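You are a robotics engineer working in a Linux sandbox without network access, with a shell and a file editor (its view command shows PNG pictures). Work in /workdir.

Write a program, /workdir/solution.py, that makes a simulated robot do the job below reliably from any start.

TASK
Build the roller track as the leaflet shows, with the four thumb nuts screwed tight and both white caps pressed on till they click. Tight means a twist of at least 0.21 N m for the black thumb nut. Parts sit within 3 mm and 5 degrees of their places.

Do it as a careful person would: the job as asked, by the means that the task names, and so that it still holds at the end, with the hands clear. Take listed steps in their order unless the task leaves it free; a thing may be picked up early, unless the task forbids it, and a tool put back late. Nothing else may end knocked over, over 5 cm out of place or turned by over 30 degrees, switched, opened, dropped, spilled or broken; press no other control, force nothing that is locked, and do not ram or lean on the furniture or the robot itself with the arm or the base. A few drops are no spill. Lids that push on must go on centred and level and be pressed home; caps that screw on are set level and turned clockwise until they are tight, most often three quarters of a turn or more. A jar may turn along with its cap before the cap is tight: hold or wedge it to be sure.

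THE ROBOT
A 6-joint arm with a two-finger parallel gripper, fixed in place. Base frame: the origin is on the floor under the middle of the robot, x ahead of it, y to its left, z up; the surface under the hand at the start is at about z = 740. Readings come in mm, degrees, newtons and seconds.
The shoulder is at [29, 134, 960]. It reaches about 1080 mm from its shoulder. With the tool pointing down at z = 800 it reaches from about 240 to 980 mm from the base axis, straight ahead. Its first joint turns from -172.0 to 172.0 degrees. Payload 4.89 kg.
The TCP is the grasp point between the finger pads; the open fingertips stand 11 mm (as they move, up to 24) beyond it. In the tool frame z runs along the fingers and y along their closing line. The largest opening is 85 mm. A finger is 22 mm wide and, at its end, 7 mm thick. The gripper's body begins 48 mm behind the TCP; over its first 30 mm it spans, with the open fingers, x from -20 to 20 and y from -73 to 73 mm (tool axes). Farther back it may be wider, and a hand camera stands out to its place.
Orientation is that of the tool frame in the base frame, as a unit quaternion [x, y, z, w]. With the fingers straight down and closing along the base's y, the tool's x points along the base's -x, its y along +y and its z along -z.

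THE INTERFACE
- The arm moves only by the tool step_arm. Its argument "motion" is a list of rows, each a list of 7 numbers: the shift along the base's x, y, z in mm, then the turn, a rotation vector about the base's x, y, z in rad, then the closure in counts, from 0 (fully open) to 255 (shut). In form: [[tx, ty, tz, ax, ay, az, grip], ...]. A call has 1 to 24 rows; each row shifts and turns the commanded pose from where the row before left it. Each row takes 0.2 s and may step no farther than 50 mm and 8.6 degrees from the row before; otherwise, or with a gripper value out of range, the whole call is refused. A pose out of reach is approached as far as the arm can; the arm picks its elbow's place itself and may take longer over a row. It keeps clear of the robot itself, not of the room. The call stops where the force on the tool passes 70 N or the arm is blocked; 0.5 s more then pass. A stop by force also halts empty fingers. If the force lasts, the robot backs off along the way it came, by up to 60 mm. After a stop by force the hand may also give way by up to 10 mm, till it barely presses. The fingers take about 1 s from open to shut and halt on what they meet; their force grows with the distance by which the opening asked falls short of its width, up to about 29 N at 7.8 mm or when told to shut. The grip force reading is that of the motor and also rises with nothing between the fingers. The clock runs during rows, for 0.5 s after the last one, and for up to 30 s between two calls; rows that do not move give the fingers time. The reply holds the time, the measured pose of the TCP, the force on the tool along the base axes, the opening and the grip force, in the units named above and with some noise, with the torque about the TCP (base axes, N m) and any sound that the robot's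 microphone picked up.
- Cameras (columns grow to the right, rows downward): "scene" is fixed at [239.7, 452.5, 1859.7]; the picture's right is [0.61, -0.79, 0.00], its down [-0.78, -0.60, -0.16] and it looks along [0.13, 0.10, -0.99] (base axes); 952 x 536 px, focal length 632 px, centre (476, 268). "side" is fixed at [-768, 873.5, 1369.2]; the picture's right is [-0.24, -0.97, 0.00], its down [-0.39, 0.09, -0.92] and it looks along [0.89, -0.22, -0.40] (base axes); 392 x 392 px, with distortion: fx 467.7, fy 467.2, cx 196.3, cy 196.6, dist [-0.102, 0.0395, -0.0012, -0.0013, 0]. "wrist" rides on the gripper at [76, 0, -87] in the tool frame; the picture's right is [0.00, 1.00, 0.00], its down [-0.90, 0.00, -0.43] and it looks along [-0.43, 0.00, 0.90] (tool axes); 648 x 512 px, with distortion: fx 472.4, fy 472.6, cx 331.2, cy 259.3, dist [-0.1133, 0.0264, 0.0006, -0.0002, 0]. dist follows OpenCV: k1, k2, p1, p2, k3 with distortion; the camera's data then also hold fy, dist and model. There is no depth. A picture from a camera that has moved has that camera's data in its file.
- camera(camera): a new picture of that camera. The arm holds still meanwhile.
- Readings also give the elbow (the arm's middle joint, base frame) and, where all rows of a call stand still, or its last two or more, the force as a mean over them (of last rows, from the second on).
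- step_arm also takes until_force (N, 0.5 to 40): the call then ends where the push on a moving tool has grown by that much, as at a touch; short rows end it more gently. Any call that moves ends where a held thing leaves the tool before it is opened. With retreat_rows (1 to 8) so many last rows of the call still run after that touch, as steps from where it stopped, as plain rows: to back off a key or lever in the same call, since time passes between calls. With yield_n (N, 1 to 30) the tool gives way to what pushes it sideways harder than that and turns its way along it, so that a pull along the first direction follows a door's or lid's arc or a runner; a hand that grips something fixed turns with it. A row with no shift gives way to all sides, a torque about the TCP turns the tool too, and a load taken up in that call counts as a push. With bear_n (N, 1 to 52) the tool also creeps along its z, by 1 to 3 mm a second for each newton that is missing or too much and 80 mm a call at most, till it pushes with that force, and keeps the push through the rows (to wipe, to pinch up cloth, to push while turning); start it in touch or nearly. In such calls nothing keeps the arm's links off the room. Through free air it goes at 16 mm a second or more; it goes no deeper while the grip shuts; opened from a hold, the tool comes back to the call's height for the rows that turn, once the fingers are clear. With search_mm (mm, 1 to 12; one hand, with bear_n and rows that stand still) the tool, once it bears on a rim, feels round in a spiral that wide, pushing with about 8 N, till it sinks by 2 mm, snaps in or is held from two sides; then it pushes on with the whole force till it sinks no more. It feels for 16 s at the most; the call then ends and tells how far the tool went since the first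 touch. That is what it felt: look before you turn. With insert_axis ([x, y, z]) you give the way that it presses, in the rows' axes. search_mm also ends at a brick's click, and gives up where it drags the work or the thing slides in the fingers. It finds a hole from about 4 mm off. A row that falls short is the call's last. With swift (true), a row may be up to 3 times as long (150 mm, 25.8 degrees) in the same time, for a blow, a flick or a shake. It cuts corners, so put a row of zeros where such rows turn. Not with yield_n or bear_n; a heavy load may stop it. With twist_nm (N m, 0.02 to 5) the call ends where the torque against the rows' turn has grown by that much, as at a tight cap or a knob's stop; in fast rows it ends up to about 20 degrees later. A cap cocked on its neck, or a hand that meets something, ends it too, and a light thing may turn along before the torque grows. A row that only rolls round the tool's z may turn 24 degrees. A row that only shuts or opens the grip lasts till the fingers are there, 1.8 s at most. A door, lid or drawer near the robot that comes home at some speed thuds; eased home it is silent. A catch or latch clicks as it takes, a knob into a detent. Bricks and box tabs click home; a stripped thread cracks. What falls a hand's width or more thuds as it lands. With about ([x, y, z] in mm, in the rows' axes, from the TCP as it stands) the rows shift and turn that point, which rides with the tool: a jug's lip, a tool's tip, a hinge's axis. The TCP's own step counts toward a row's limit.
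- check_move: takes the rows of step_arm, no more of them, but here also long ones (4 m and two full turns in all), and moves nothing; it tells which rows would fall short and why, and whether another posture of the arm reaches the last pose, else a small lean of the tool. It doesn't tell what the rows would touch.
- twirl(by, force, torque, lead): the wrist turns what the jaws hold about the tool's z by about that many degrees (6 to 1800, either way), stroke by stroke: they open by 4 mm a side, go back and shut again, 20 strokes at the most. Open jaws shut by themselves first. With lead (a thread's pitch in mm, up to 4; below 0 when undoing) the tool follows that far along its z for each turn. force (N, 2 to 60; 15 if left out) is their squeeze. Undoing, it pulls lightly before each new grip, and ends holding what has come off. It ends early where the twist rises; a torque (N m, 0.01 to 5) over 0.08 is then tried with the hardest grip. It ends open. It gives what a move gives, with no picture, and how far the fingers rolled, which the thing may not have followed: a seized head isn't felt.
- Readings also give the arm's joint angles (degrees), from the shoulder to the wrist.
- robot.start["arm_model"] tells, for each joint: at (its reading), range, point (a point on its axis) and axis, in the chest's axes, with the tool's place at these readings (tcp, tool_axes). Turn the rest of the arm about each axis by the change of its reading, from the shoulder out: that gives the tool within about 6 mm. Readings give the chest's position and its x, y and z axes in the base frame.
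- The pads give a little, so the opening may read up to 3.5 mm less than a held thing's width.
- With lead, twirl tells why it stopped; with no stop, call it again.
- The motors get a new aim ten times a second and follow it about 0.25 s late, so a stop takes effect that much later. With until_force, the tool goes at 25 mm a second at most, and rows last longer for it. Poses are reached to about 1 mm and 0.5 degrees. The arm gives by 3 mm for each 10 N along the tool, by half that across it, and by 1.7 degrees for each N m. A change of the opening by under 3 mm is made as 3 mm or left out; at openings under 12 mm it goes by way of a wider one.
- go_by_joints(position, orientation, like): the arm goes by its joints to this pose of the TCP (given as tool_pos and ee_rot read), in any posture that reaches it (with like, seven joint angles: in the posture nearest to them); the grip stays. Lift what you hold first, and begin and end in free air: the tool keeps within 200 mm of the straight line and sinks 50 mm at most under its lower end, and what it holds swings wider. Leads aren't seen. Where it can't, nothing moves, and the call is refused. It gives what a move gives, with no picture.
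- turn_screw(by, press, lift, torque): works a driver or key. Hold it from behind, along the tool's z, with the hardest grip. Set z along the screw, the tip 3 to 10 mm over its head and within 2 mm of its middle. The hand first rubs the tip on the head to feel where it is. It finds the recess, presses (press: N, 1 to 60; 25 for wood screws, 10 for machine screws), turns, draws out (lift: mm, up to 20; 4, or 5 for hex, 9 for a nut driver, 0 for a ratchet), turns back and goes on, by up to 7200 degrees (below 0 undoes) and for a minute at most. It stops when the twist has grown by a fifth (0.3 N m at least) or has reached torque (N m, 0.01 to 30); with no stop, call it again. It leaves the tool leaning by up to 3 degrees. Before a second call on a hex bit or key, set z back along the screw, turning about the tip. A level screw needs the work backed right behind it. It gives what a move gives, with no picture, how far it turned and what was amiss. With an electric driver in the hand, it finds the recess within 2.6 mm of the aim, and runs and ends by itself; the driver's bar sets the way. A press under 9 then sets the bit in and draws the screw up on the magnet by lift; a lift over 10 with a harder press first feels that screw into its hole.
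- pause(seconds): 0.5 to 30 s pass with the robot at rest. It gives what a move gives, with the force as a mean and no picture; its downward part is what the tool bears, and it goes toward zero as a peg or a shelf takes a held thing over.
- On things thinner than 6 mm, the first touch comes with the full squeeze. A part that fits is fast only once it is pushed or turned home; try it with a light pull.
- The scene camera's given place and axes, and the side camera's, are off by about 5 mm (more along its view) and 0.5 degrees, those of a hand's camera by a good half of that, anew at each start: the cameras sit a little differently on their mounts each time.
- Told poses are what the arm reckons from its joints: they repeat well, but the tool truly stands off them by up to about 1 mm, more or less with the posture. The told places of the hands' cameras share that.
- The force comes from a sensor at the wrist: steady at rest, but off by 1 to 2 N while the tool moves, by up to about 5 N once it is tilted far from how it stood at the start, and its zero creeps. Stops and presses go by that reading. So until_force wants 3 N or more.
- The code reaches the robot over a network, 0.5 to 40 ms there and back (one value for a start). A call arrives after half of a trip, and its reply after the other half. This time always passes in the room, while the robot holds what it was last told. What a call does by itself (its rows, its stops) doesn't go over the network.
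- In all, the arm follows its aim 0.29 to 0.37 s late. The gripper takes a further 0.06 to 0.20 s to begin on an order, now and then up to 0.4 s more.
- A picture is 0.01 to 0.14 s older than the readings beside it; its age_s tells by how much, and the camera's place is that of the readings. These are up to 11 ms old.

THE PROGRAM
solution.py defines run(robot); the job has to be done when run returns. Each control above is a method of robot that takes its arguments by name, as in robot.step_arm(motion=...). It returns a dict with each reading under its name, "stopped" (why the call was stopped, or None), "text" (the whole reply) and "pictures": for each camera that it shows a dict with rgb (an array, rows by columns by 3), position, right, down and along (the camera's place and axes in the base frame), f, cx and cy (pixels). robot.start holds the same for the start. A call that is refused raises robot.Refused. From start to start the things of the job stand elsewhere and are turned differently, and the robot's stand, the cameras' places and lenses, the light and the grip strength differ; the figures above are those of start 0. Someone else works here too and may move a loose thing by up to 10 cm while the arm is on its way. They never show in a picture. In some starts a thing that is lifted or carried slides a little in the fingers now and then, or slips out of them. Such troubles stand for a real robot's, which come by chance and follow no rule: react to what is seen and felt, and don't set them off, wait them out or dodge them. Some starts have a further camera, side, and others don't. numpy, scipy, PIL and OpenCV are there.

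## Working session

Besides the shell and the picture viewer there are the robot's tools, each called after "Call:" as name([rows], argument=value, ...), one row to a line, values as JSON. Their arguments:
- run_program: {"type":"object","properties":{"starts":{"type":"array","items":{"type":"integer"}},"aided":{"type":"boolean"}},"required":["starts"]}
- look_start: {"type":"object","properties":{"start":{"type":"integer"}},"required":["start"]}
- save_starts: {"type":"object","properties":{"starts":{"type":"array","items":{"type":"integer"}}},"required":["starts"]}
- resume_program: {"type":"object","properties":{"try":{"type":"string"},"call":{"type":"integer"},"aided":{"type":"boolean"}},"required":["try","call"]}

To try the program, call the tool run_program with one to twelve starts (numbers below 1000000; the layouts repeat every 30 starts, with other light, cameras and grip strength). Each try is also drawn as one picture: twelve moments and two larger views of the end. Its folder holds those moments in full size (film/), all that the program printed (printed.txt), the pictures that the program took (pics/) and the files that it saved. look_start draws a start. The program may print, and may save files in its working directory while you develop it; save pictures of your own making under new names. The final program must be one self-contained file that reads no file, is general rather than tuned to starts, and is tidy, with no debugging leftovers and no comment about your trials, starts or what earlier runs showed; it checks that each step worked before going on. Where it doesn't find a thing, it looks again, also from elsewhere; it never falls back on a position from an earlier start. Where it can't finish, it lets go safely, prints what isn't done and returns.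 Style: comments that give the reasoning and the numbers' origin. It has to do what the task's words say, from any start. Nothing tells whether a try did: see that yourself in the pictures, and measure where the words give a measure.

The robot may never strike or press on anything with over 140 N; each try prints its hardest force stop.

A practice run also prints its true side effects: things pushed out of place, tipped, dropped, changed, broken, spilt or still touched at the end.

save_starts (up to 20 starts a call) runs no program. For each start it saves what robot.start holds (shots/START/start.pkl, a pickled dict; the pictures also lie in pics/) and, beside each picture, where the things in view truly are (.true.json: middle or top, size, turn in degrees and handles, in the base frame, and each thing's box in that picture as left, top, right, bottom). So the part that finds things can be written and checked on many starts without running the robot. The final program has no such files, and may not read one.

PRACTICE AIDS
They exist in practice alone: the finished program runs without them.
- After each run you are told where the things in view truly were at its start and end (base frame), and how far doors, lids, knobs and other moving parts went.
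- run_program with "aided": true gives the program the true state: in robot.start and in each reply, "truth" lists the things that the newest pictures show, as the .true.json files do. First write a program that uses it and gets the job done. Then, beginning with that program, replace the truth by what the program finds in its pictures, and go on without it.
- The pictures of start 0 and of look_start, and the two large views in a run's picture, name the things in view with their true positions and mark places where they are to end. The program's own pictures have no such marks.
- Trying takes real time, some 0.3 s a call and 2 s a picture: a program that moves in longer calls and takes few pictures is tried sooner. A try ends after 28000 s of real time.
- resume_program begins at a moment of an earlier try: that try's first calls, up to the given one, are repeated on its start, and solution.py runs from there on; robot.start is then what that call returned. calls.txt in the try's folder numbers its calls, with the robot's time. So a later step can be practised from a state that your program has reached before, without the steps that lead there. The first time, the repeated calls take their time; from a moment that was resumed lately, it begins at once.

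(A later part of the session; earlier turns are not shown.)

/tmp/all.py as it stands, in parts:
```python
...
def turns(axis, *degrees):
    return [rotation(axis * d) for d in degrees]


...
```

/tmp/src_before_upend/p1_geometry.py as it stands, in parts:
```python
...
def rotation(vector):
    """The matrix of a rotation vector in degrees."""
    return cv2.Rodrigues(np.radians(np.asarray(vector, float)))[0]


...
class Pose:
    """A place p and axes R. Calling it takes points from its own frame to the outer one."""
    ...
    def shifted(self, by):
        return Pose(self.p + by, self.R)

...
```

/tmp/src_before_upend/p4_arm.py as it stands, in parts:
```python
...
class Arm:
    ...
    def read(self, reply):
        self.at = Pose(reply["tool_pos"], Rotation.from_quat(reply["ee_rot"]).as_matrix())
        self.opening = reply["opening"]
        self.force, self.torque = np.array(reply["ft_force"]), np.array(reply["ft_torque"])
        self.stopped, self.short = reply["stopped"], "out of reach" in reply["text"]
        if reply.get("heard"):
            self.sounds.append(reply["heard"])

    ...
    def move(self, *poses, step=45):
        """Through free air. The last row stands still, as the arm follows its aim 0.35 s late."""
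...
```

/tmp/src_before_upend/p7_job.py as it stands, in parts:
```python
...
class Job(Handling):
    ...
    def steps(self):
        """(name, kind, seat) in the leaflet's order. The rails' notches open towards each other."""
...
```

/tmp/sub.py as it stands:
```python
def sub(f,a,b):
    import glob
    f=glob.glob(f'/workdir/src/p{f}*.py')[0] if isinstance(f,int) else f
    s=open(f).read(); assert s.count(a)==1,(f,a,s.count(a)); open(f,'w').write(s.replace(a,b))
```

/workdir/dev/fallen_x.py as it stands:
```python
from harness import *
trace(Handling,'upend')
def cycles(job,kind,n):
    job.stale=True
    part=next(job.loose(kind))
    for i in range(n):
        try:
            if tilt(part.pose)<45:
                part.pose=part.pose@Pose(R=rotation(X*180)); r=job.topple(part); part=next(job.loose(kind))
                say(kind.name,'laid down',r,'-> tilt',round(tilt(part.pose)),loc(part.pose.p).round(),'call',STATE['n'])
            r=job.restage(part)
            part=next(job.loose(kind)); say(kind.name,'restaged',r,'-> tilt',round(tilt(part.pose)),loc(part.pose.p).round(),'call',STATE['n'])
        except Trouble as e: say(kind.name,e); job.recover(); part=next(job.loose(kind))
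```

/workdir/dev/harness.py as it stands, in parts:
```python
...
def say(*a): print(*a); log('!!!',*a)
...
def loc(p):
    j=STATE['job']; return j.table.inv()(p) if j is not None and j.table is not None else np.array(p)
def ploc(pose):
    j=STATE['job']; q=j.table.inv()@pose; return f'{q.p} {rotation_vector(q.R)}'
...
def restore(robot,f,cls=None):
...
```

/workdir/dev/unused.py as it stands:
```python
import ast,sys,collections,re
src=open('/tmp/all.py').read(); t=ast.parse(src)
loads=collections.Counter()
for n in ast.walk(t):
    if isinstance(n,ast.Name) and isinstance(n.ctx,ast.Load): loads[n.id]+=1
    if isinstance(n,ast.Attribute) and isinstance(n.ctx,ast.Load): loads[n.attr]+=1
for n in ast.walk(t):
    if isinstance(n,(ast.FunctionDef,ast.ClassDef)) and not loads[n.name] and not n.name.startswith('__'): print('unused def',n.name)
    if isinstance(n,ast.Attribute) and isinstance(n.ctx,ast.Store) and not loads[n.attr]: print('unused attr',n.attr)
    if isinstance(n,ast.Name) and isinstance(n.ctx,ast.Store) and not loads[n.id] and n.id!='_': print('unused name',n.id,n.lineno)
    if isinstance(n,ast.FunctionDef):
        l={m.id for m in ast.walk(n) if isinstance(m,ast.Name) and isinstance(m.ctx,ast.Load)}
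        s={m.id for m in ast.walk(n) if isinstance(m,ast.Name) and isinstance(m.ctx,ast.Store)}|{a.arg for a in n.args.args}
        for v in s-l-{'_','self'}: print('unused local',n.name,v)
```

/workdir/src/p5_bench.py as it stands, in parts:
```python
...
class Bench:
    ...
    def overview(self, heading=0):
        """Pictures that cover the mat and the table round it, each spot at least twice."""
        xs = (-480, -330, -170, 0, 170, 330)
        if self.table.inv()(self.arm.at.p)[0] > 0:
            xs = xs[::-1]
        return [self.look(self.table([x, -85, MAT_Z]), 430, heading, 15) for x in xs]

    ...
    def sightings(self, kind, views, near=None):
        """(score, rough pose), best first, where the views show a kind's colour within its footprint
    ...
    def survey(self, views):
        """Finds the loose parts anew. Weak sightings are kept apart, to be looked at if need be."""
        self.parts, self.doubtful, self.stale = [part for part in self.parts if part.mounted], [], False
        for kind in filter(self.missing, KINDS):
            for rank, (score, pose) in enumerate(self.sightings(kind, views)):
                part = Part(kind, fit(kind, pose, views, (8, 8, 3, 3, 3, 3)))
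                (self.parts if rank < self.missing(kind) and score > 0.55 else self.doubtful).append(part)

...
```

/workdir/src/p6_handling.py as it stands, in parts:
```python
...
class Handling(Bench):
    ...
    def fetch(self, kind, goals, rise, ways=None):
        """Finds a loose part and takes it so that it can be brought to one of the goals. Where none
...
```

```bash
cd /workdir; grep -n "slipped" runs/033_start91/log.txt | head; n=$(grep -n "slipped" runs/033_start91/log.txt | head -1 | cut -d: -f1); sed -n "$((n-30)),$((n+60))p" runs/033_start91/log.txt | grep -v "^     [M ?] " | cut -c1-220; grep "fit\[inspect\] end stop" runs/033_start91/log.txt
```

```text
492:! take: the part has slipped out of the fingers
493:! topple: the part has slipped out of the fingers
494:!!! guide bar the part has slipped out of the fingers
   #391 t854/413 5 {'until_force': 8} at [-343.2  -54.7  106.3] F [-0.  -0.7 -1. ] T [ 0.04 -0.    0.01] op 18.0/29 
> bring  30
   #392 t856/414 6  at [-335.2  -54.2   47. ] F [-0.4 -0.4 -0.2] T [-0.   -0.06  0.03] op 18.0/29 
  fit[has_slid] guide bar 1.00 [-335.25  -55.13   23.41] [-0.1  -0.11 90.05] d=[-0.01  0.54 -0.38] [-0.03 -0.08 -0.18]
   #394 t858/416 5 {'until_force': 3.5} at [-335.1  -54.6   29.5] F [-0.1 -0.4 -0.5] T [ 0.02 -0.02  0.03] op 18.0/29 
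   #395 t859/416 3 {'until_force': 3.5} at [-335.2  -54.2   20.1] F [-0.  -0.4 -0.6] T [ 0.04 -0.01  0.03] op 18.0/29 
   #396 t860/418 2 {'until_force': 3.5} at [-335.1  -54.2   18.1] F [ 0.1 -0.2  0.2] T [0.24 0.03 0.03] op 18.0/29 stopped in row 2: FORCE
> let_go guide bar
   #397 t862/419 2  at [-335.   -54.7   17.7] F [ 0.1 -0.3  0.5] T [0.02 0.01 0.  ] op 25.2/0 
   #398 t863/419 3 {'until_force': 8} at [-334.9  -54.8   43. ] F [-0.1  0.1 -0.1] T [-0.07 -0.03  0.01] op 25.2/0 
> inspect guide bar
   #399 t864/420 3  at [-335.1  -54.7   96.4] F [ 0.2 -0.4 -0.2] T [0.01 0.03 0.01] op 25.2/0 
   #400 t866/421 2  at [-335.   -54.8   96.3] F [ 0.1 -0.3 -0. ] T [0.01 0.01 0.01] op 85.2/0 
   #401 t870/422 17  at [-267.7 -106.5  139.3] F [-0.1 -0.4  0.6] T [ 0.01 -0.04  0.01] op 85.2/0 
   #403 t873/425 7  at [-316.6  -31.8  150.7] F [ 0.5 -0.8  1.1] T [0.12 0.11 0.02] op 85.2/0 
  fit[inspect] guide bar 0.93 [-335.01  -54.8    -5.29] [ 0.25 -0.03 89.61] 
  fit[inspect] guide bar 0.93 [-335.01  -54.84   -5.29] [ 0.24 -0.04 89.61] 
< inspect [8.9s] True [-335.01  -54.84   -5.29] [ 0.24 -0.04 89.61]
!!! guide bar restaged True -> tilt 0 [-335.  -55.   -5.] call 404
> topple guide bar
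> plan guide bar  70 -inf
< plan [0.5s] tool [-334.94  -54.93   24.64] tilt 0 roll 17 pitch 0 grasp [ 0.    0.   29.93] margin 16
> take guide bar   16
   #405 t880/431 16  at [-334.2  -54.4   70.2] F [-0.4 -0.3  0.5] T [ 0.01 -0.06  0.01] op 85.2/0 
  fit[take] guide bar 0.99 [-335.52  -54.77   -5.97] [  0.27   0.3  -90.43] d=[-0.07 -0.51 -0.68] [ 0.11  0.18 -0.04]
   #407 t882/433 2  at [-333.8  -54.2   70.2] F [-0.2 -0.4  0.3] T [ 0.04 -0.05  0.01] op 34.0/0 
   #408 t884/433 7 {'until_force': 6} at [-334.9  -55.1   45.3] F [ 0.1 -0.2  0.7] T [0.   0.01 0.01] op 34.0/0 
   #409 t886/434 4 {'until_force': 6} at [-334.3  -55.4   33. ] F [-0.4 -0.4  0.9] T [ 0.02 -0.06  0.02] op 34.0/0 
   #410 t887/435 3 {'until_force': 6} at [-334.8  -55.1   24.1] F [-0.5 -0.4  0.4] T [ 0.02 -0.08  0.03] op 34.0/0 
   #411 t890/438 2  at [-334.3  -55.    26.1] F [ 0.1 -0.8  2.6] T [ 0.02 -0.02  0.  ] op 0.0/23 stopped in row 2: the held thing left the tool; the commanded pose is now the measured one
! take: the part has slipped out of the fingers
! topple: the part has slipped out of the fingers
!!! guide bar the part has slipped out of the fingers
> recover
   #412 t891/439 2  at [-334.3  -55.    26.2] F [-0.2  0.   0.6] T [-0.01 -0.05  0.01] op 0.0/23 
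   #413 t894/441 4 {'until_force': 8} at [-334.4  -54.9   97. ] F [-0.3  0.1  0.3] T [-0.04 -0.05  0.01] op 0.0/24 
> follow_plate
   #414 t895/441 2  at [-334.4  -54.9   96.9] F [-0.3  0.   0.2] T [-0.02 -0.05  0.  ] op 0.0/23 
   #415 t898/442 2  at [-334.4  -54.9   96.9] F [-0.4  0.   0.2] T [-0.02 -0.06  0.01] op 85.2/0 
   #416 t901/443 13  at [  -0.2 -105.8  190. ] F [-0.4 -0.6  0.7] T [ 0.01 -0.03  0.01] op 85.2/0 
  fit[glance] base plate 0.96 [-0.43 -0.69 -0.  ] [-0.   -0.   -0.03] d=[-0.43 -0.69 -0.  ] [-0.   -0.   -0.03]
< follow_plate [3.2s] [0. 0. 0.] [0. 0. 0.]
   #418 t905/446 15  at [-407.3 -191.7  276.5] F [-0.4 -0.4  0.7] T [-0.04  0.01  0.01] op 85.2/0 
   #420 t907/447 7  at [-292.1 -163.7  291.6] F [0.5 0.1 0.1] T [-0.07 -0.01  0.02] op 85.2/0 
   #422 t909/449 7  at [-147.1 -169.2  291.4] F [ 0.4  0.3 -0.3] T [-0.04 -0.05  0.05] op 85.2/0 
   #424 t911/451 7  at [   5.1 -172.3  291.2] F [ 0.4  0.  -0. ] T [-0.02 -0.02  0.03] op 85.2/0 
   #426 t914/453 7  at [ 155.8 -171.   291.4] F [ 0.5 -0.  -0.1] T [-0.08 -0.04  0.04] op 85.2/0 
   #428 t916/455 7  at [ 300.3 -167.2  290.7] F [ 0.4 -0.1  0.5] T [-0.01 -0.01  0.04] op 85.2/0 
> survey 
< survey [21.3s] 
> inspect guide bar
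   #430 t939/484 19  at [-267.8 -106.1  140.7] F [-0.5 -0.1  0.7] T [ 0.04 -0.02  0.01] op 85.2/0 
   #432 t941/486 7  at [-316.2  -32.4  150.7] F [-0.2 -0.4  1.2] T [ 0.05 -0.02  0.  ] op 85.2/0 
  fit[inspect] guide bar 0.93 [-335.27  -54.8    -5.36] [ 0.2  -0.05 89.61] 
  fit[inspect] guide bar 0.93 [-335.27  -54.79   -5.37] [ 0.2  -0.05 89.61] 
< inspect [13.0s] True [-335.27  -54.79   -5.37] [ 0.2  -0.05 89.61]
> topple guide bar
> plan guide bar  70 -inf
< plan [0.7s] tool [-335.22  -54.87   24.56] tilt 0 roll 17 pitch 0 grasp [ 0.    0.   29.93] margin 16
> take guide bar   16
   #434 t949/494 16  at [-335.1  -54.9   69.6] F [-0.5 -0.8  0.6] T [ 0.07 -0.08  0.  ] op 85.2/0 
  fit[take] guide bar 0.99 [-335.43  -54.71   -6.21] [  0.06   0.09 -90.4 ] d=[-0.08 -0.16 -0.85] [ 0.07 -0.06 -0.  ]
   #436 t951/496 2  at [-335.1  -54.9   69.7] F [-0.3 -0.6  0.4] T [ 0.03 -0.06  0.01] op 34.0/0 
   #437 t953/497 7 {'until_force': 6} at [-335.   -55.1   44.6] F [-0.  -0.4  0.5] T [ 0.06 -0.    0.02] op 34.0/0 
   #438 t955/497 4 {'until_force': 6} at [-335.4  -55.    32.8] F [-0.6 -0.6  0.6] T [ 0.05 -0.11  0.  ] op 34.0/0 
   #439 t956/498 3 {'until_force': 6} at [-335.2  -55.1   24.8] F [-0.4 -0.4  0.2] T [ 0.04 -0.08  0.02] op 34.0/0 
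  fit[inspect] end stop 0.96 [ 109.77 -145.08    8.93] [ 0.35 -0.08 -0.06] 
  fit[inspect] end stop 0.93 [ 100.18 -157.22   -5.83] [90.28  0.35  0.58] 
  fit[inspect] end stop 0.97 [  99.44 -144.62    9.35] [ 0.46 -0.1  -0.32] 
  fit[inspect] end stop 0.88 [ 100.25 -157.88   -5.82] [90.24 -0.38 -0.26] 
  fit[inspect] end stop 0.96 [  99.64 -145.06    9.48] [ 0.49 -0.2  -0.08] 
  fit[inspect] end stop 0.92 [  99.91 -156.27   -6.24] [90.64  0.27  0.56] 
  fit[inspect] end stop 0.98 [  98.97 -144.37    9.31] [ 0.46 -0.09  0.78] 
  fit[inspect] end stop 0.93 [  99.61 -158.42   -5.9 ] [90.38 -0.29 -0.2 ] 
  fit[inspect] end stop 0.97 [  98.9  -144.35    9.29] [ 0.44 -0.1   0.03] 
```

```bash
cd /workdir; n=$(grep -n "> upend" runs/033_start91/log.txt | head -1 | cut -d: -f1); sed -n "$n,$((n+62))p" runs/033_start91/log.txt | cut -c1-200; head -60 runs/033_start91/calls.txt | tail -5; sed -n 120,130p runs/033_start91/calls.txt | cut -c1-150
```

```text
> upend end stop
> plan end stop  30 2.2
< plan [0.7s] tool [ 109.75 -157.21   12.17] tilt 40 roll 55 pitch 40 grasp [ 9.62  0.   17.98] margin 16
> take end stop   16
   #110 t300/67 21  at [ 108.6 -157.5   57.4] F [-0.6 -0.2  2.2] T [-0.01 -0.25  0.02] op 85.2/0 
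  fit[take] end stop 1.00 [ 100.93 -157.05   -6.04] [ 0.37 -0.16  0.69] d=[ 0.75  0.16 -0.21] [ 0.09 -0.01  0.09]
   #112 t301/69 2  at [ 108.6 -157.5   57.4] F [-0.6 -0.2  2.2] T [-0.01 -0.22  0.02] op 62.1/0 
   #113 t303/69 7 {'until_force': 6} at [ 109.6 -157.7   31.9] F [-0.6 -0.1  2.3] T [-0.02 -0.25  0.03] op 62.1/0 
   #114 t305/70 3 {'until_force': 6} at [ 109.8 -157.5   20.3] F [-0.8 -0.1  2.1] T [-0.03 -0.25  0.03] op 62.1/0 
   #115 t306/70 3 {'until_force': 6} at [ 109.8 -157.7   11.3] F [-0.9 -0.4  2. ] T [-0.01 -0.25  0.01] op 62.1/0 
   #116 t308/72 2  at [ 109.9 -157.6   11.6] F [-0.5 -0.   2.4] T [-0.01 -0.23  0.02] op 46.1/28 
   #117 t312/74 5 {'until_force': 8} at [ 109.9 -157.    97.8] F [-0.5 -0.4  1.3] T [-0.01 -0.21 -0.01] op 46.1/28 
> bring  30
   #118 t317/78 24  at [  90.8 -160.7   70.3] F [-1.  -1.6  2.2] T [-0.11  0.21 -0.05] op 46.1/28 
   #119 t318/79 1  at [  90.9 -160.8   70.3] F [-0.9 -1.5  2.1] T [-0.12  0.22 -0.03] op 46.1/29 
  fit[has_slid] end stop 0.99 [  99.67 -145.52   61.47] [ 46.47 -80.75  46.83] d=[ 0.99  0.51 -0.26] [-0.03  0.11  0.11]
   #121 t320/81 5 {'until_force': 3.5} at [  91.7 -159.9   53.2] F [-0.8 -1.6  1.9] T [-0.08  0.19 -0.06] op 46.1/29 
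   #122 t321/82 3 {'until_force': 3.5} at [  91.9 -159.9   43.7] F [-1.2 -1.2  2. ] T [-0.12  0.18 -0.11] op 46.1/29 
   #123 t322/83 2 {'until_force': 3.5} at [  91.  -160.8   40.5] F [-0.8 -1.6  5. ] T [-0.04  0.19 -0.08] op 46.1/29 
> let_go end stop
   #124 t324/84 2  at [  91.3 -160.8   38.3] F [-0.8 -1.5  3.1] T [-0.08  0.21 -0.04] op 53.6/0 
   #125 t325/84 3 {'until_force': 8} at [  91.  -161.1   63.7] F [-1.  -1.3  2.1] T [-0.06  0.16 -0.09] op 53.6/0 
> plan end stop  30 2.2
< plan [1.3s] tool [  74.2  -130.95   41.59] tilt 50 roll -48 pitch 40 grasp [10.91  0.   29.5 ] margin 16
> take end stop   16
   #126 t332/88 24  at [  74.8 -134.3  112.3] F [ 1.4  0.7 -0.7] T [ 0.03  0.11 -0.12] op 53.2/0 
   #127 t334/88 5  at [  72.7 -131.    85.7] F [ 1.5  1.2 -0.5] T [ 0.    0.11 -0.17] op 53.2/0 
  fit[take] end stop 0.95 [ 100.   -146.3    29.12] [110.68 -30.32 110.01] d=[-1.56  0.34  0.53] [-0.27 -0.43  0.41]
   #129 t336/90 2  at [  72.7 -131.    85.8] F [ 1.5  1.2 -0.3] T [-0.01  0.13 -0.19] op 32.5/0 
   #130 t338/90 7 {'until_force': 6} at [  74.3 -130.5   62. ] F [ 1.4  0.8 -0.3] T [ 0.04  0.13 -0.13] op 32.5/0 
   #131 t339/91 4 {'until_force': 6} at [  74.6 -130.3   50.4] F [ 1.6  1.2 -0.4] T [ 0.01  0.12 -0.17] op 32.5/0 
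   #132 t341/91 3 {'until_force': 6} at [  73.8 -130.9   41.8] F [ 1.8  1.2 -0.5] T [-0.01  0.12 -0.18] op 32.5/0 
   #133 t342/93 2  at [  73.9 -130.8   41.8] F [ 1.6  1.2 -0.4] T [ 0.01  0.09 -0.16] op 16.0/29 
   #134 t346/95 5 {'until_force': 8} at [  74.3 -131.   129.6] F [ 1.3  1.5 -1.3] T [-0.04  0.11 -0.21] op 16.0/29 
> bring  30
   #135 t352/98 24  at [  88.2 -145.1   69.4] F [ 0.8  0.2 -0.4] T [ 0.04  0.19 -0.03] op 16.0/29 
  fit[has_slid] end stop 0.99 [  99.35 -144.71   39.52] [  -0.31   -0.2  -179.86] d=[-0.11 -0.53  0.04] [-0.01  0.13 -0.12]
   #137 t354/100 5 {'until_force': 3.5} at [  88.5 -145.3   51. ] F [ 0.9  0.4 -0.5] T [ 0.04  0.18 -0.06] op 16.0/29 
   #138 t355/101 3 {'until_force': 3.5} at [  89.4 -144.6   41.8] F [ 0.8 -0.  -0.5] T [0.08 0.16 0.  ] op 16.0/29 
   #139 t356/102 2 {'until_force': 3.5} at [  89.2 -145.1   39.5] F [1.  0.7 0.8] T [ 0.06  0.18 -0.05] op 16.0/29 stopped in row 2: FORCE
> let_go end stop
   #140 t358/103 2  at [  89.2 -145.1   39.4] F [0.7 0.4 0.4] T [ 0.04  0.17 -0.05] op 23.1/0 
   #141 t359/104 3 {'until_force': 8} at [  89.3 -145.    64. ] F [0.8 0.3 0. ] T [ 0.06  0.14 -0.03] op 23.1/0 
> inspect end stop
   #142 t360/104 2  at [  89.1 -145.    97.6] F [ 0.8  0.4 -0.4] T [ 0.05  0.11 -0.05] op 23.1/0 
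   #143 t363/105 2  at [  89.  -144.9   97.6] F [ 0.8  0.3 -0.5] T [ 0.04  0.14 -0.05] op 85.2/0 
   #144 t366/106 13  at [  77.1 -165.4  108.9] F [-0.3 -0.1  0. ] T [0.01 0.08 0.02] op 85.2/0 
   #146 t369/107 10  at [  97.9 -176.5  108.3] F [ 0.2 -0.   0.4] T [-0.02  0.04  0.02] op 85.2/0 
   #148 t372/109 10  at [ 120.6 -168.   108.7] F [ 0.  -0.2  0. ] T [0.02 0.02 0.01] op 85.2/0 
  fit[inspect] end stop 0.97 [  99.44 -144.62    9.35] [ 0.46 -0.1  -0.32] 
< inspect [7.4s] True [  99.44 -144.62    9.35] [ 0.46 -0.1  -0.32]
!!! end stop restaged True -> tilt 0 [  99. -145.    9.] call 149
> topple end stop
> plan end stop  70 -inf
< plan [1.5s] tool [  99.37 -144.96   51.32] tilt 0 roll 75 pitch 0 grasp [ 0.    0.   41.97] margin 16
> take end stop   16
   #150 t380/115 22  at [ 100.1 -145.6   95.9] F [0.2 0.3 0.2] T [-0.06  0.03  0.03] op 85.2/0 
  fit[take] end stop 0.99 [ 100.03 -144.65    8.71] [  0.4    0.15 179.79] d=[-0.59  0.03 -0.64] [ 0.56 -0.35  0.11]
   #152 t382/116 2  at [ 100.1 -145.6   95.9] F [0.2 0.3 0.1] T [-0.04  0.01  0.04] op 32.0/0 
   #153 t384/117 7 {'until_force': 6} at [  99.9 -144.4   71.8] F [ 0.4 -0.4  0.6] T [0.04 0.08 0.01] op 32.0/0 
   #154 t385/118 4 {'until_force': 6} at [  99.5 -145.1   58.7] F [-0.1 -0.3  0.5] T [ 0.03 -0.01  0.02] op 32.0/0 
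   #155 t386/118 2 {'until_force': 6} at [  99.4 -145.2   51.1] F [0.4 0.2 0.5] T [-0.04  0.06  0.01] op 32.0/0 
   #156 t388/119 2  at [  99.4 -145.2   51. ] F [0.3 0.1 0.4] T [0.01 0.06 0.01] op 16.0/29 
56 122.7 s step_arm
57 122.7 s camera
58 128.2 s step_arm
59 129.5 s step_arm
60 129.5 s camera
120 264.4 s step_arm
121 267.1 s step_arm
122 267.1 s camera
123 270.9 s step_arm
124 272.2 s step_arm
125 273.5 s step_arm
126 275.2 s step_arm
127 278.1 s step_arm
128 279.2 s step_arm
129 280.8 s step_arm
130 281.9 s step_arm
```

```bash
cd /workdir; grep -E " 32[2-9]\.[0-9] s" runs/033_start91/calls.txt; cat > solution.py <<'EOF'
import sys; sys.path.insert(0,'/workdir/dev')
from fallen_x import *
def run(robot):
    job=restore(robot,'/workdir/runs/028_start91/cp_0.pk'); job.arm.closure=95; job.arm.read(robot.start); job.arm.aim=job.arm.at
    old=next(p for p in job.parts if p.kind is STOP); old.pose=job.table@Pose((100,-146,31),rotation(Y*90))
    job.arm.move(job.arm.aim.shifted(60*Z))
    views=job.overview()
    say([(round(s,2),loc(p.p).round()) for s,p in job.sightings(STOP,views)])
    job.survey(views)
    say([(p in job.doubtful,ploc(p.pose)) for p in job.parts+job.doubtful if p.kind is STOP])
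    place=job.plate@job.steps()[14][2]
    try:
        part=job.fetch(STOP,[(0,place.shifted(55*Z))],15); say('fetched',ploc(part.pose))
    except Trouble as e: say(e)
EOF
```

```text
151 322.4 s step_arm
152 323.7 s step_arm
153 325.4 s step_arm
```

Call:
resume_program(try="033_start91", call=153)

```text
start 91: the program ran to its end; ended at 485 s after 75 calls; force stops 0; side effects: none; picture: runs/034_start91/film.png
truly, at the start (base frame, mm): notched rail middle [448.0, 759.0, 764.0], turned -135.0 degrees; guide bar middle [373.0, 840.0, 760.0], turned 45.0 degrees; notched rail middle [443.0, 836.0, 764.0], turned -139.0 degrees; guide bar middle [254.0, 906.0, 756.0], turned -117.0 degrees; track roller middle [722.0, 291.0, 766.0], turned 45.0 degrees; track roller middle [761.0, 330.0, 766.0], turned 45.0 degrees; track roller middle [800.0, 368.0, 766.0], turned 45.0 degrees; track roller middle [839.0, 407.0, 766.0], turned 45.0 degrees; track roller middle [878.0, 446.0, 766.0], turned 45.0 degrees; track roller middle [916.0, 485.0, 766.0], turned 45.0 degrees; end stop middle [617.0, 462.0, 775.0], turned 45.0 degrees; black thumb nut middle [354.0, 599.0, 753.0], turned -76.0 degrees; black thumb nut middle [463.0, 623.0, 760.0], turned 96.0 degrees; black thumb nut middle [459.0, 528.0, 760.0], turned 13.0 degrees; black thumb nut middle [531.0, 487.0, 760.0], turned 120.0 degrees; pin cap middle [619.0, 389.0, 760.0], turned 32.0 degrees
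truly, at the end (base frame, mm): notched rail middle [702.0, 701.0, 778.0], turned -45.0 degrees; guide bar middle [373.0, 840.0, 760.0], turned 45.0 degrees; notched rail middle [438.0, 791.0, 761.0], turned -136.0 degrees; guide bar middle [254.0, 906.0, 756.0], turned -117.0 degrees; track roller middle [722.0, 291.0, 766.0], turned 45.0 degrees; track roller middle [761.0, 330.0, 766.0], turned 45.0 degrees; track roller middle [800.0, 368.0, 766.0], turned 45.0 degrees; track roller middle [839.0, 407.0, 766.0], turned 45.0 degrees; track roller middle [878.0, 446.0, 766.0], turned 45.0 degrees; track roller middle [916.0, 485.0, 766.0], turned 45.0 degrees; end stop middle [610.0, 469.0, 797.0], turned -165.0 degrees; black thumb nut middle [354.0, 599.0, 753.0], turned -76.0 degrees; black thumb nut middle [463.0, 623.0, 760.0], turned 96.0 degrees; black thumb nut middle [459.0, 528.0, 760.0], turned 13.0 degrees; black thumb nut middle [531.0, 487.0, 760.0], turned 120.0 degrees; pin cap middle [619.0, 389.0, 760.0], turned 32.0 degrees
[(np.float64(0.51), array([  86., -140.,    9.]))]
[(True, '[  78.67 -136.4    13.84] [  5.11  -4.1  152.61]')]
there is no end stop that can be taken
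```

```bash
cd /workdir; grep -v "^   #" runs/034_start91/log.txt | grep -v "^     [M ?] [rgtc]" | cut -c1-200; ls runs/034_start91/fits
```

```text
!!! [(np.float64(0.51), array([  86., -140.,    9.]))]
> survey 
< survey [14.6s] 
     ? end stop [  78.67 -136.4    13.84] [  5.11  -4.1  152.61]
!!! [(True, '[  78.67 -136.4    13.84] [  5.11  -4.1  152.61]')]
> inspect end stop
  fit[inspect] end stop 0.40 [  84.76 -134.59   28.83] [-114.44   36.1   101.65] 
< inspect [13.2s] False [  84.76 -134.59   28.83] [-114.44   36.1   101.65]
> survey 
< survey [14.0s] 
     ? end stop [  81.84 -137.53   14.14] [  9.17  -4.68 152.29]
> inspect end stop
  fit[inspect] end stop 0.44 [  88.95 -137.67   29.79] [-111.66   33.97  105.52] 
< inspect [10.1s] False [  88.95 -137.67   29.79] [-111.66   33.97  105.52]
> survey 
< survey [13.6s] 
       end stop [  86.   -136.27   16.02] [ 19.15  -1.73 149.55]
> inspect end stop
  fit[inspect] end stop 0.43 [  86.19 -136.37   30.24] [-113.56   35.38  102.31] 
< inspect [10.2s] False [  86.19 -136.37   30.24] [-113.56   35.38  102.31]
> survey 
< survey [13.5s] 
     ? end stop [  82.03 -138.1    15.7 ] [ 11.53  -3.1  152.92]
> inspect end stop
  fit[inspect] end stop 0.41 [  86.22 -135.39   28.95] [-112.27   34.97  104.52] 
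< inspect [10.1s] False [  86.22 -135.39   28.95] [-112.27   34.97  104.52]
!!! there is no end stop that can be taken
0087_inspect.jpg
0105_inspect.jpg
0123_inspect.jpg
0141_inspect.jpg
```

```bash
cd /workdir; python - <<'EOF'
import sys; sys.path.insert(0,'/tmp')
from sub import sub
sub(2,'lies=turns(X, 0, 90) + turns(Y, 90), alike','lies=turns(X, 0, 90), alike')
EOF
./build final; cp solution.py /tmp/all.py; cp solution.py /tmp/final_035.py; python dev/unused.py
```

```text
1636 solution.py
unused def run
```

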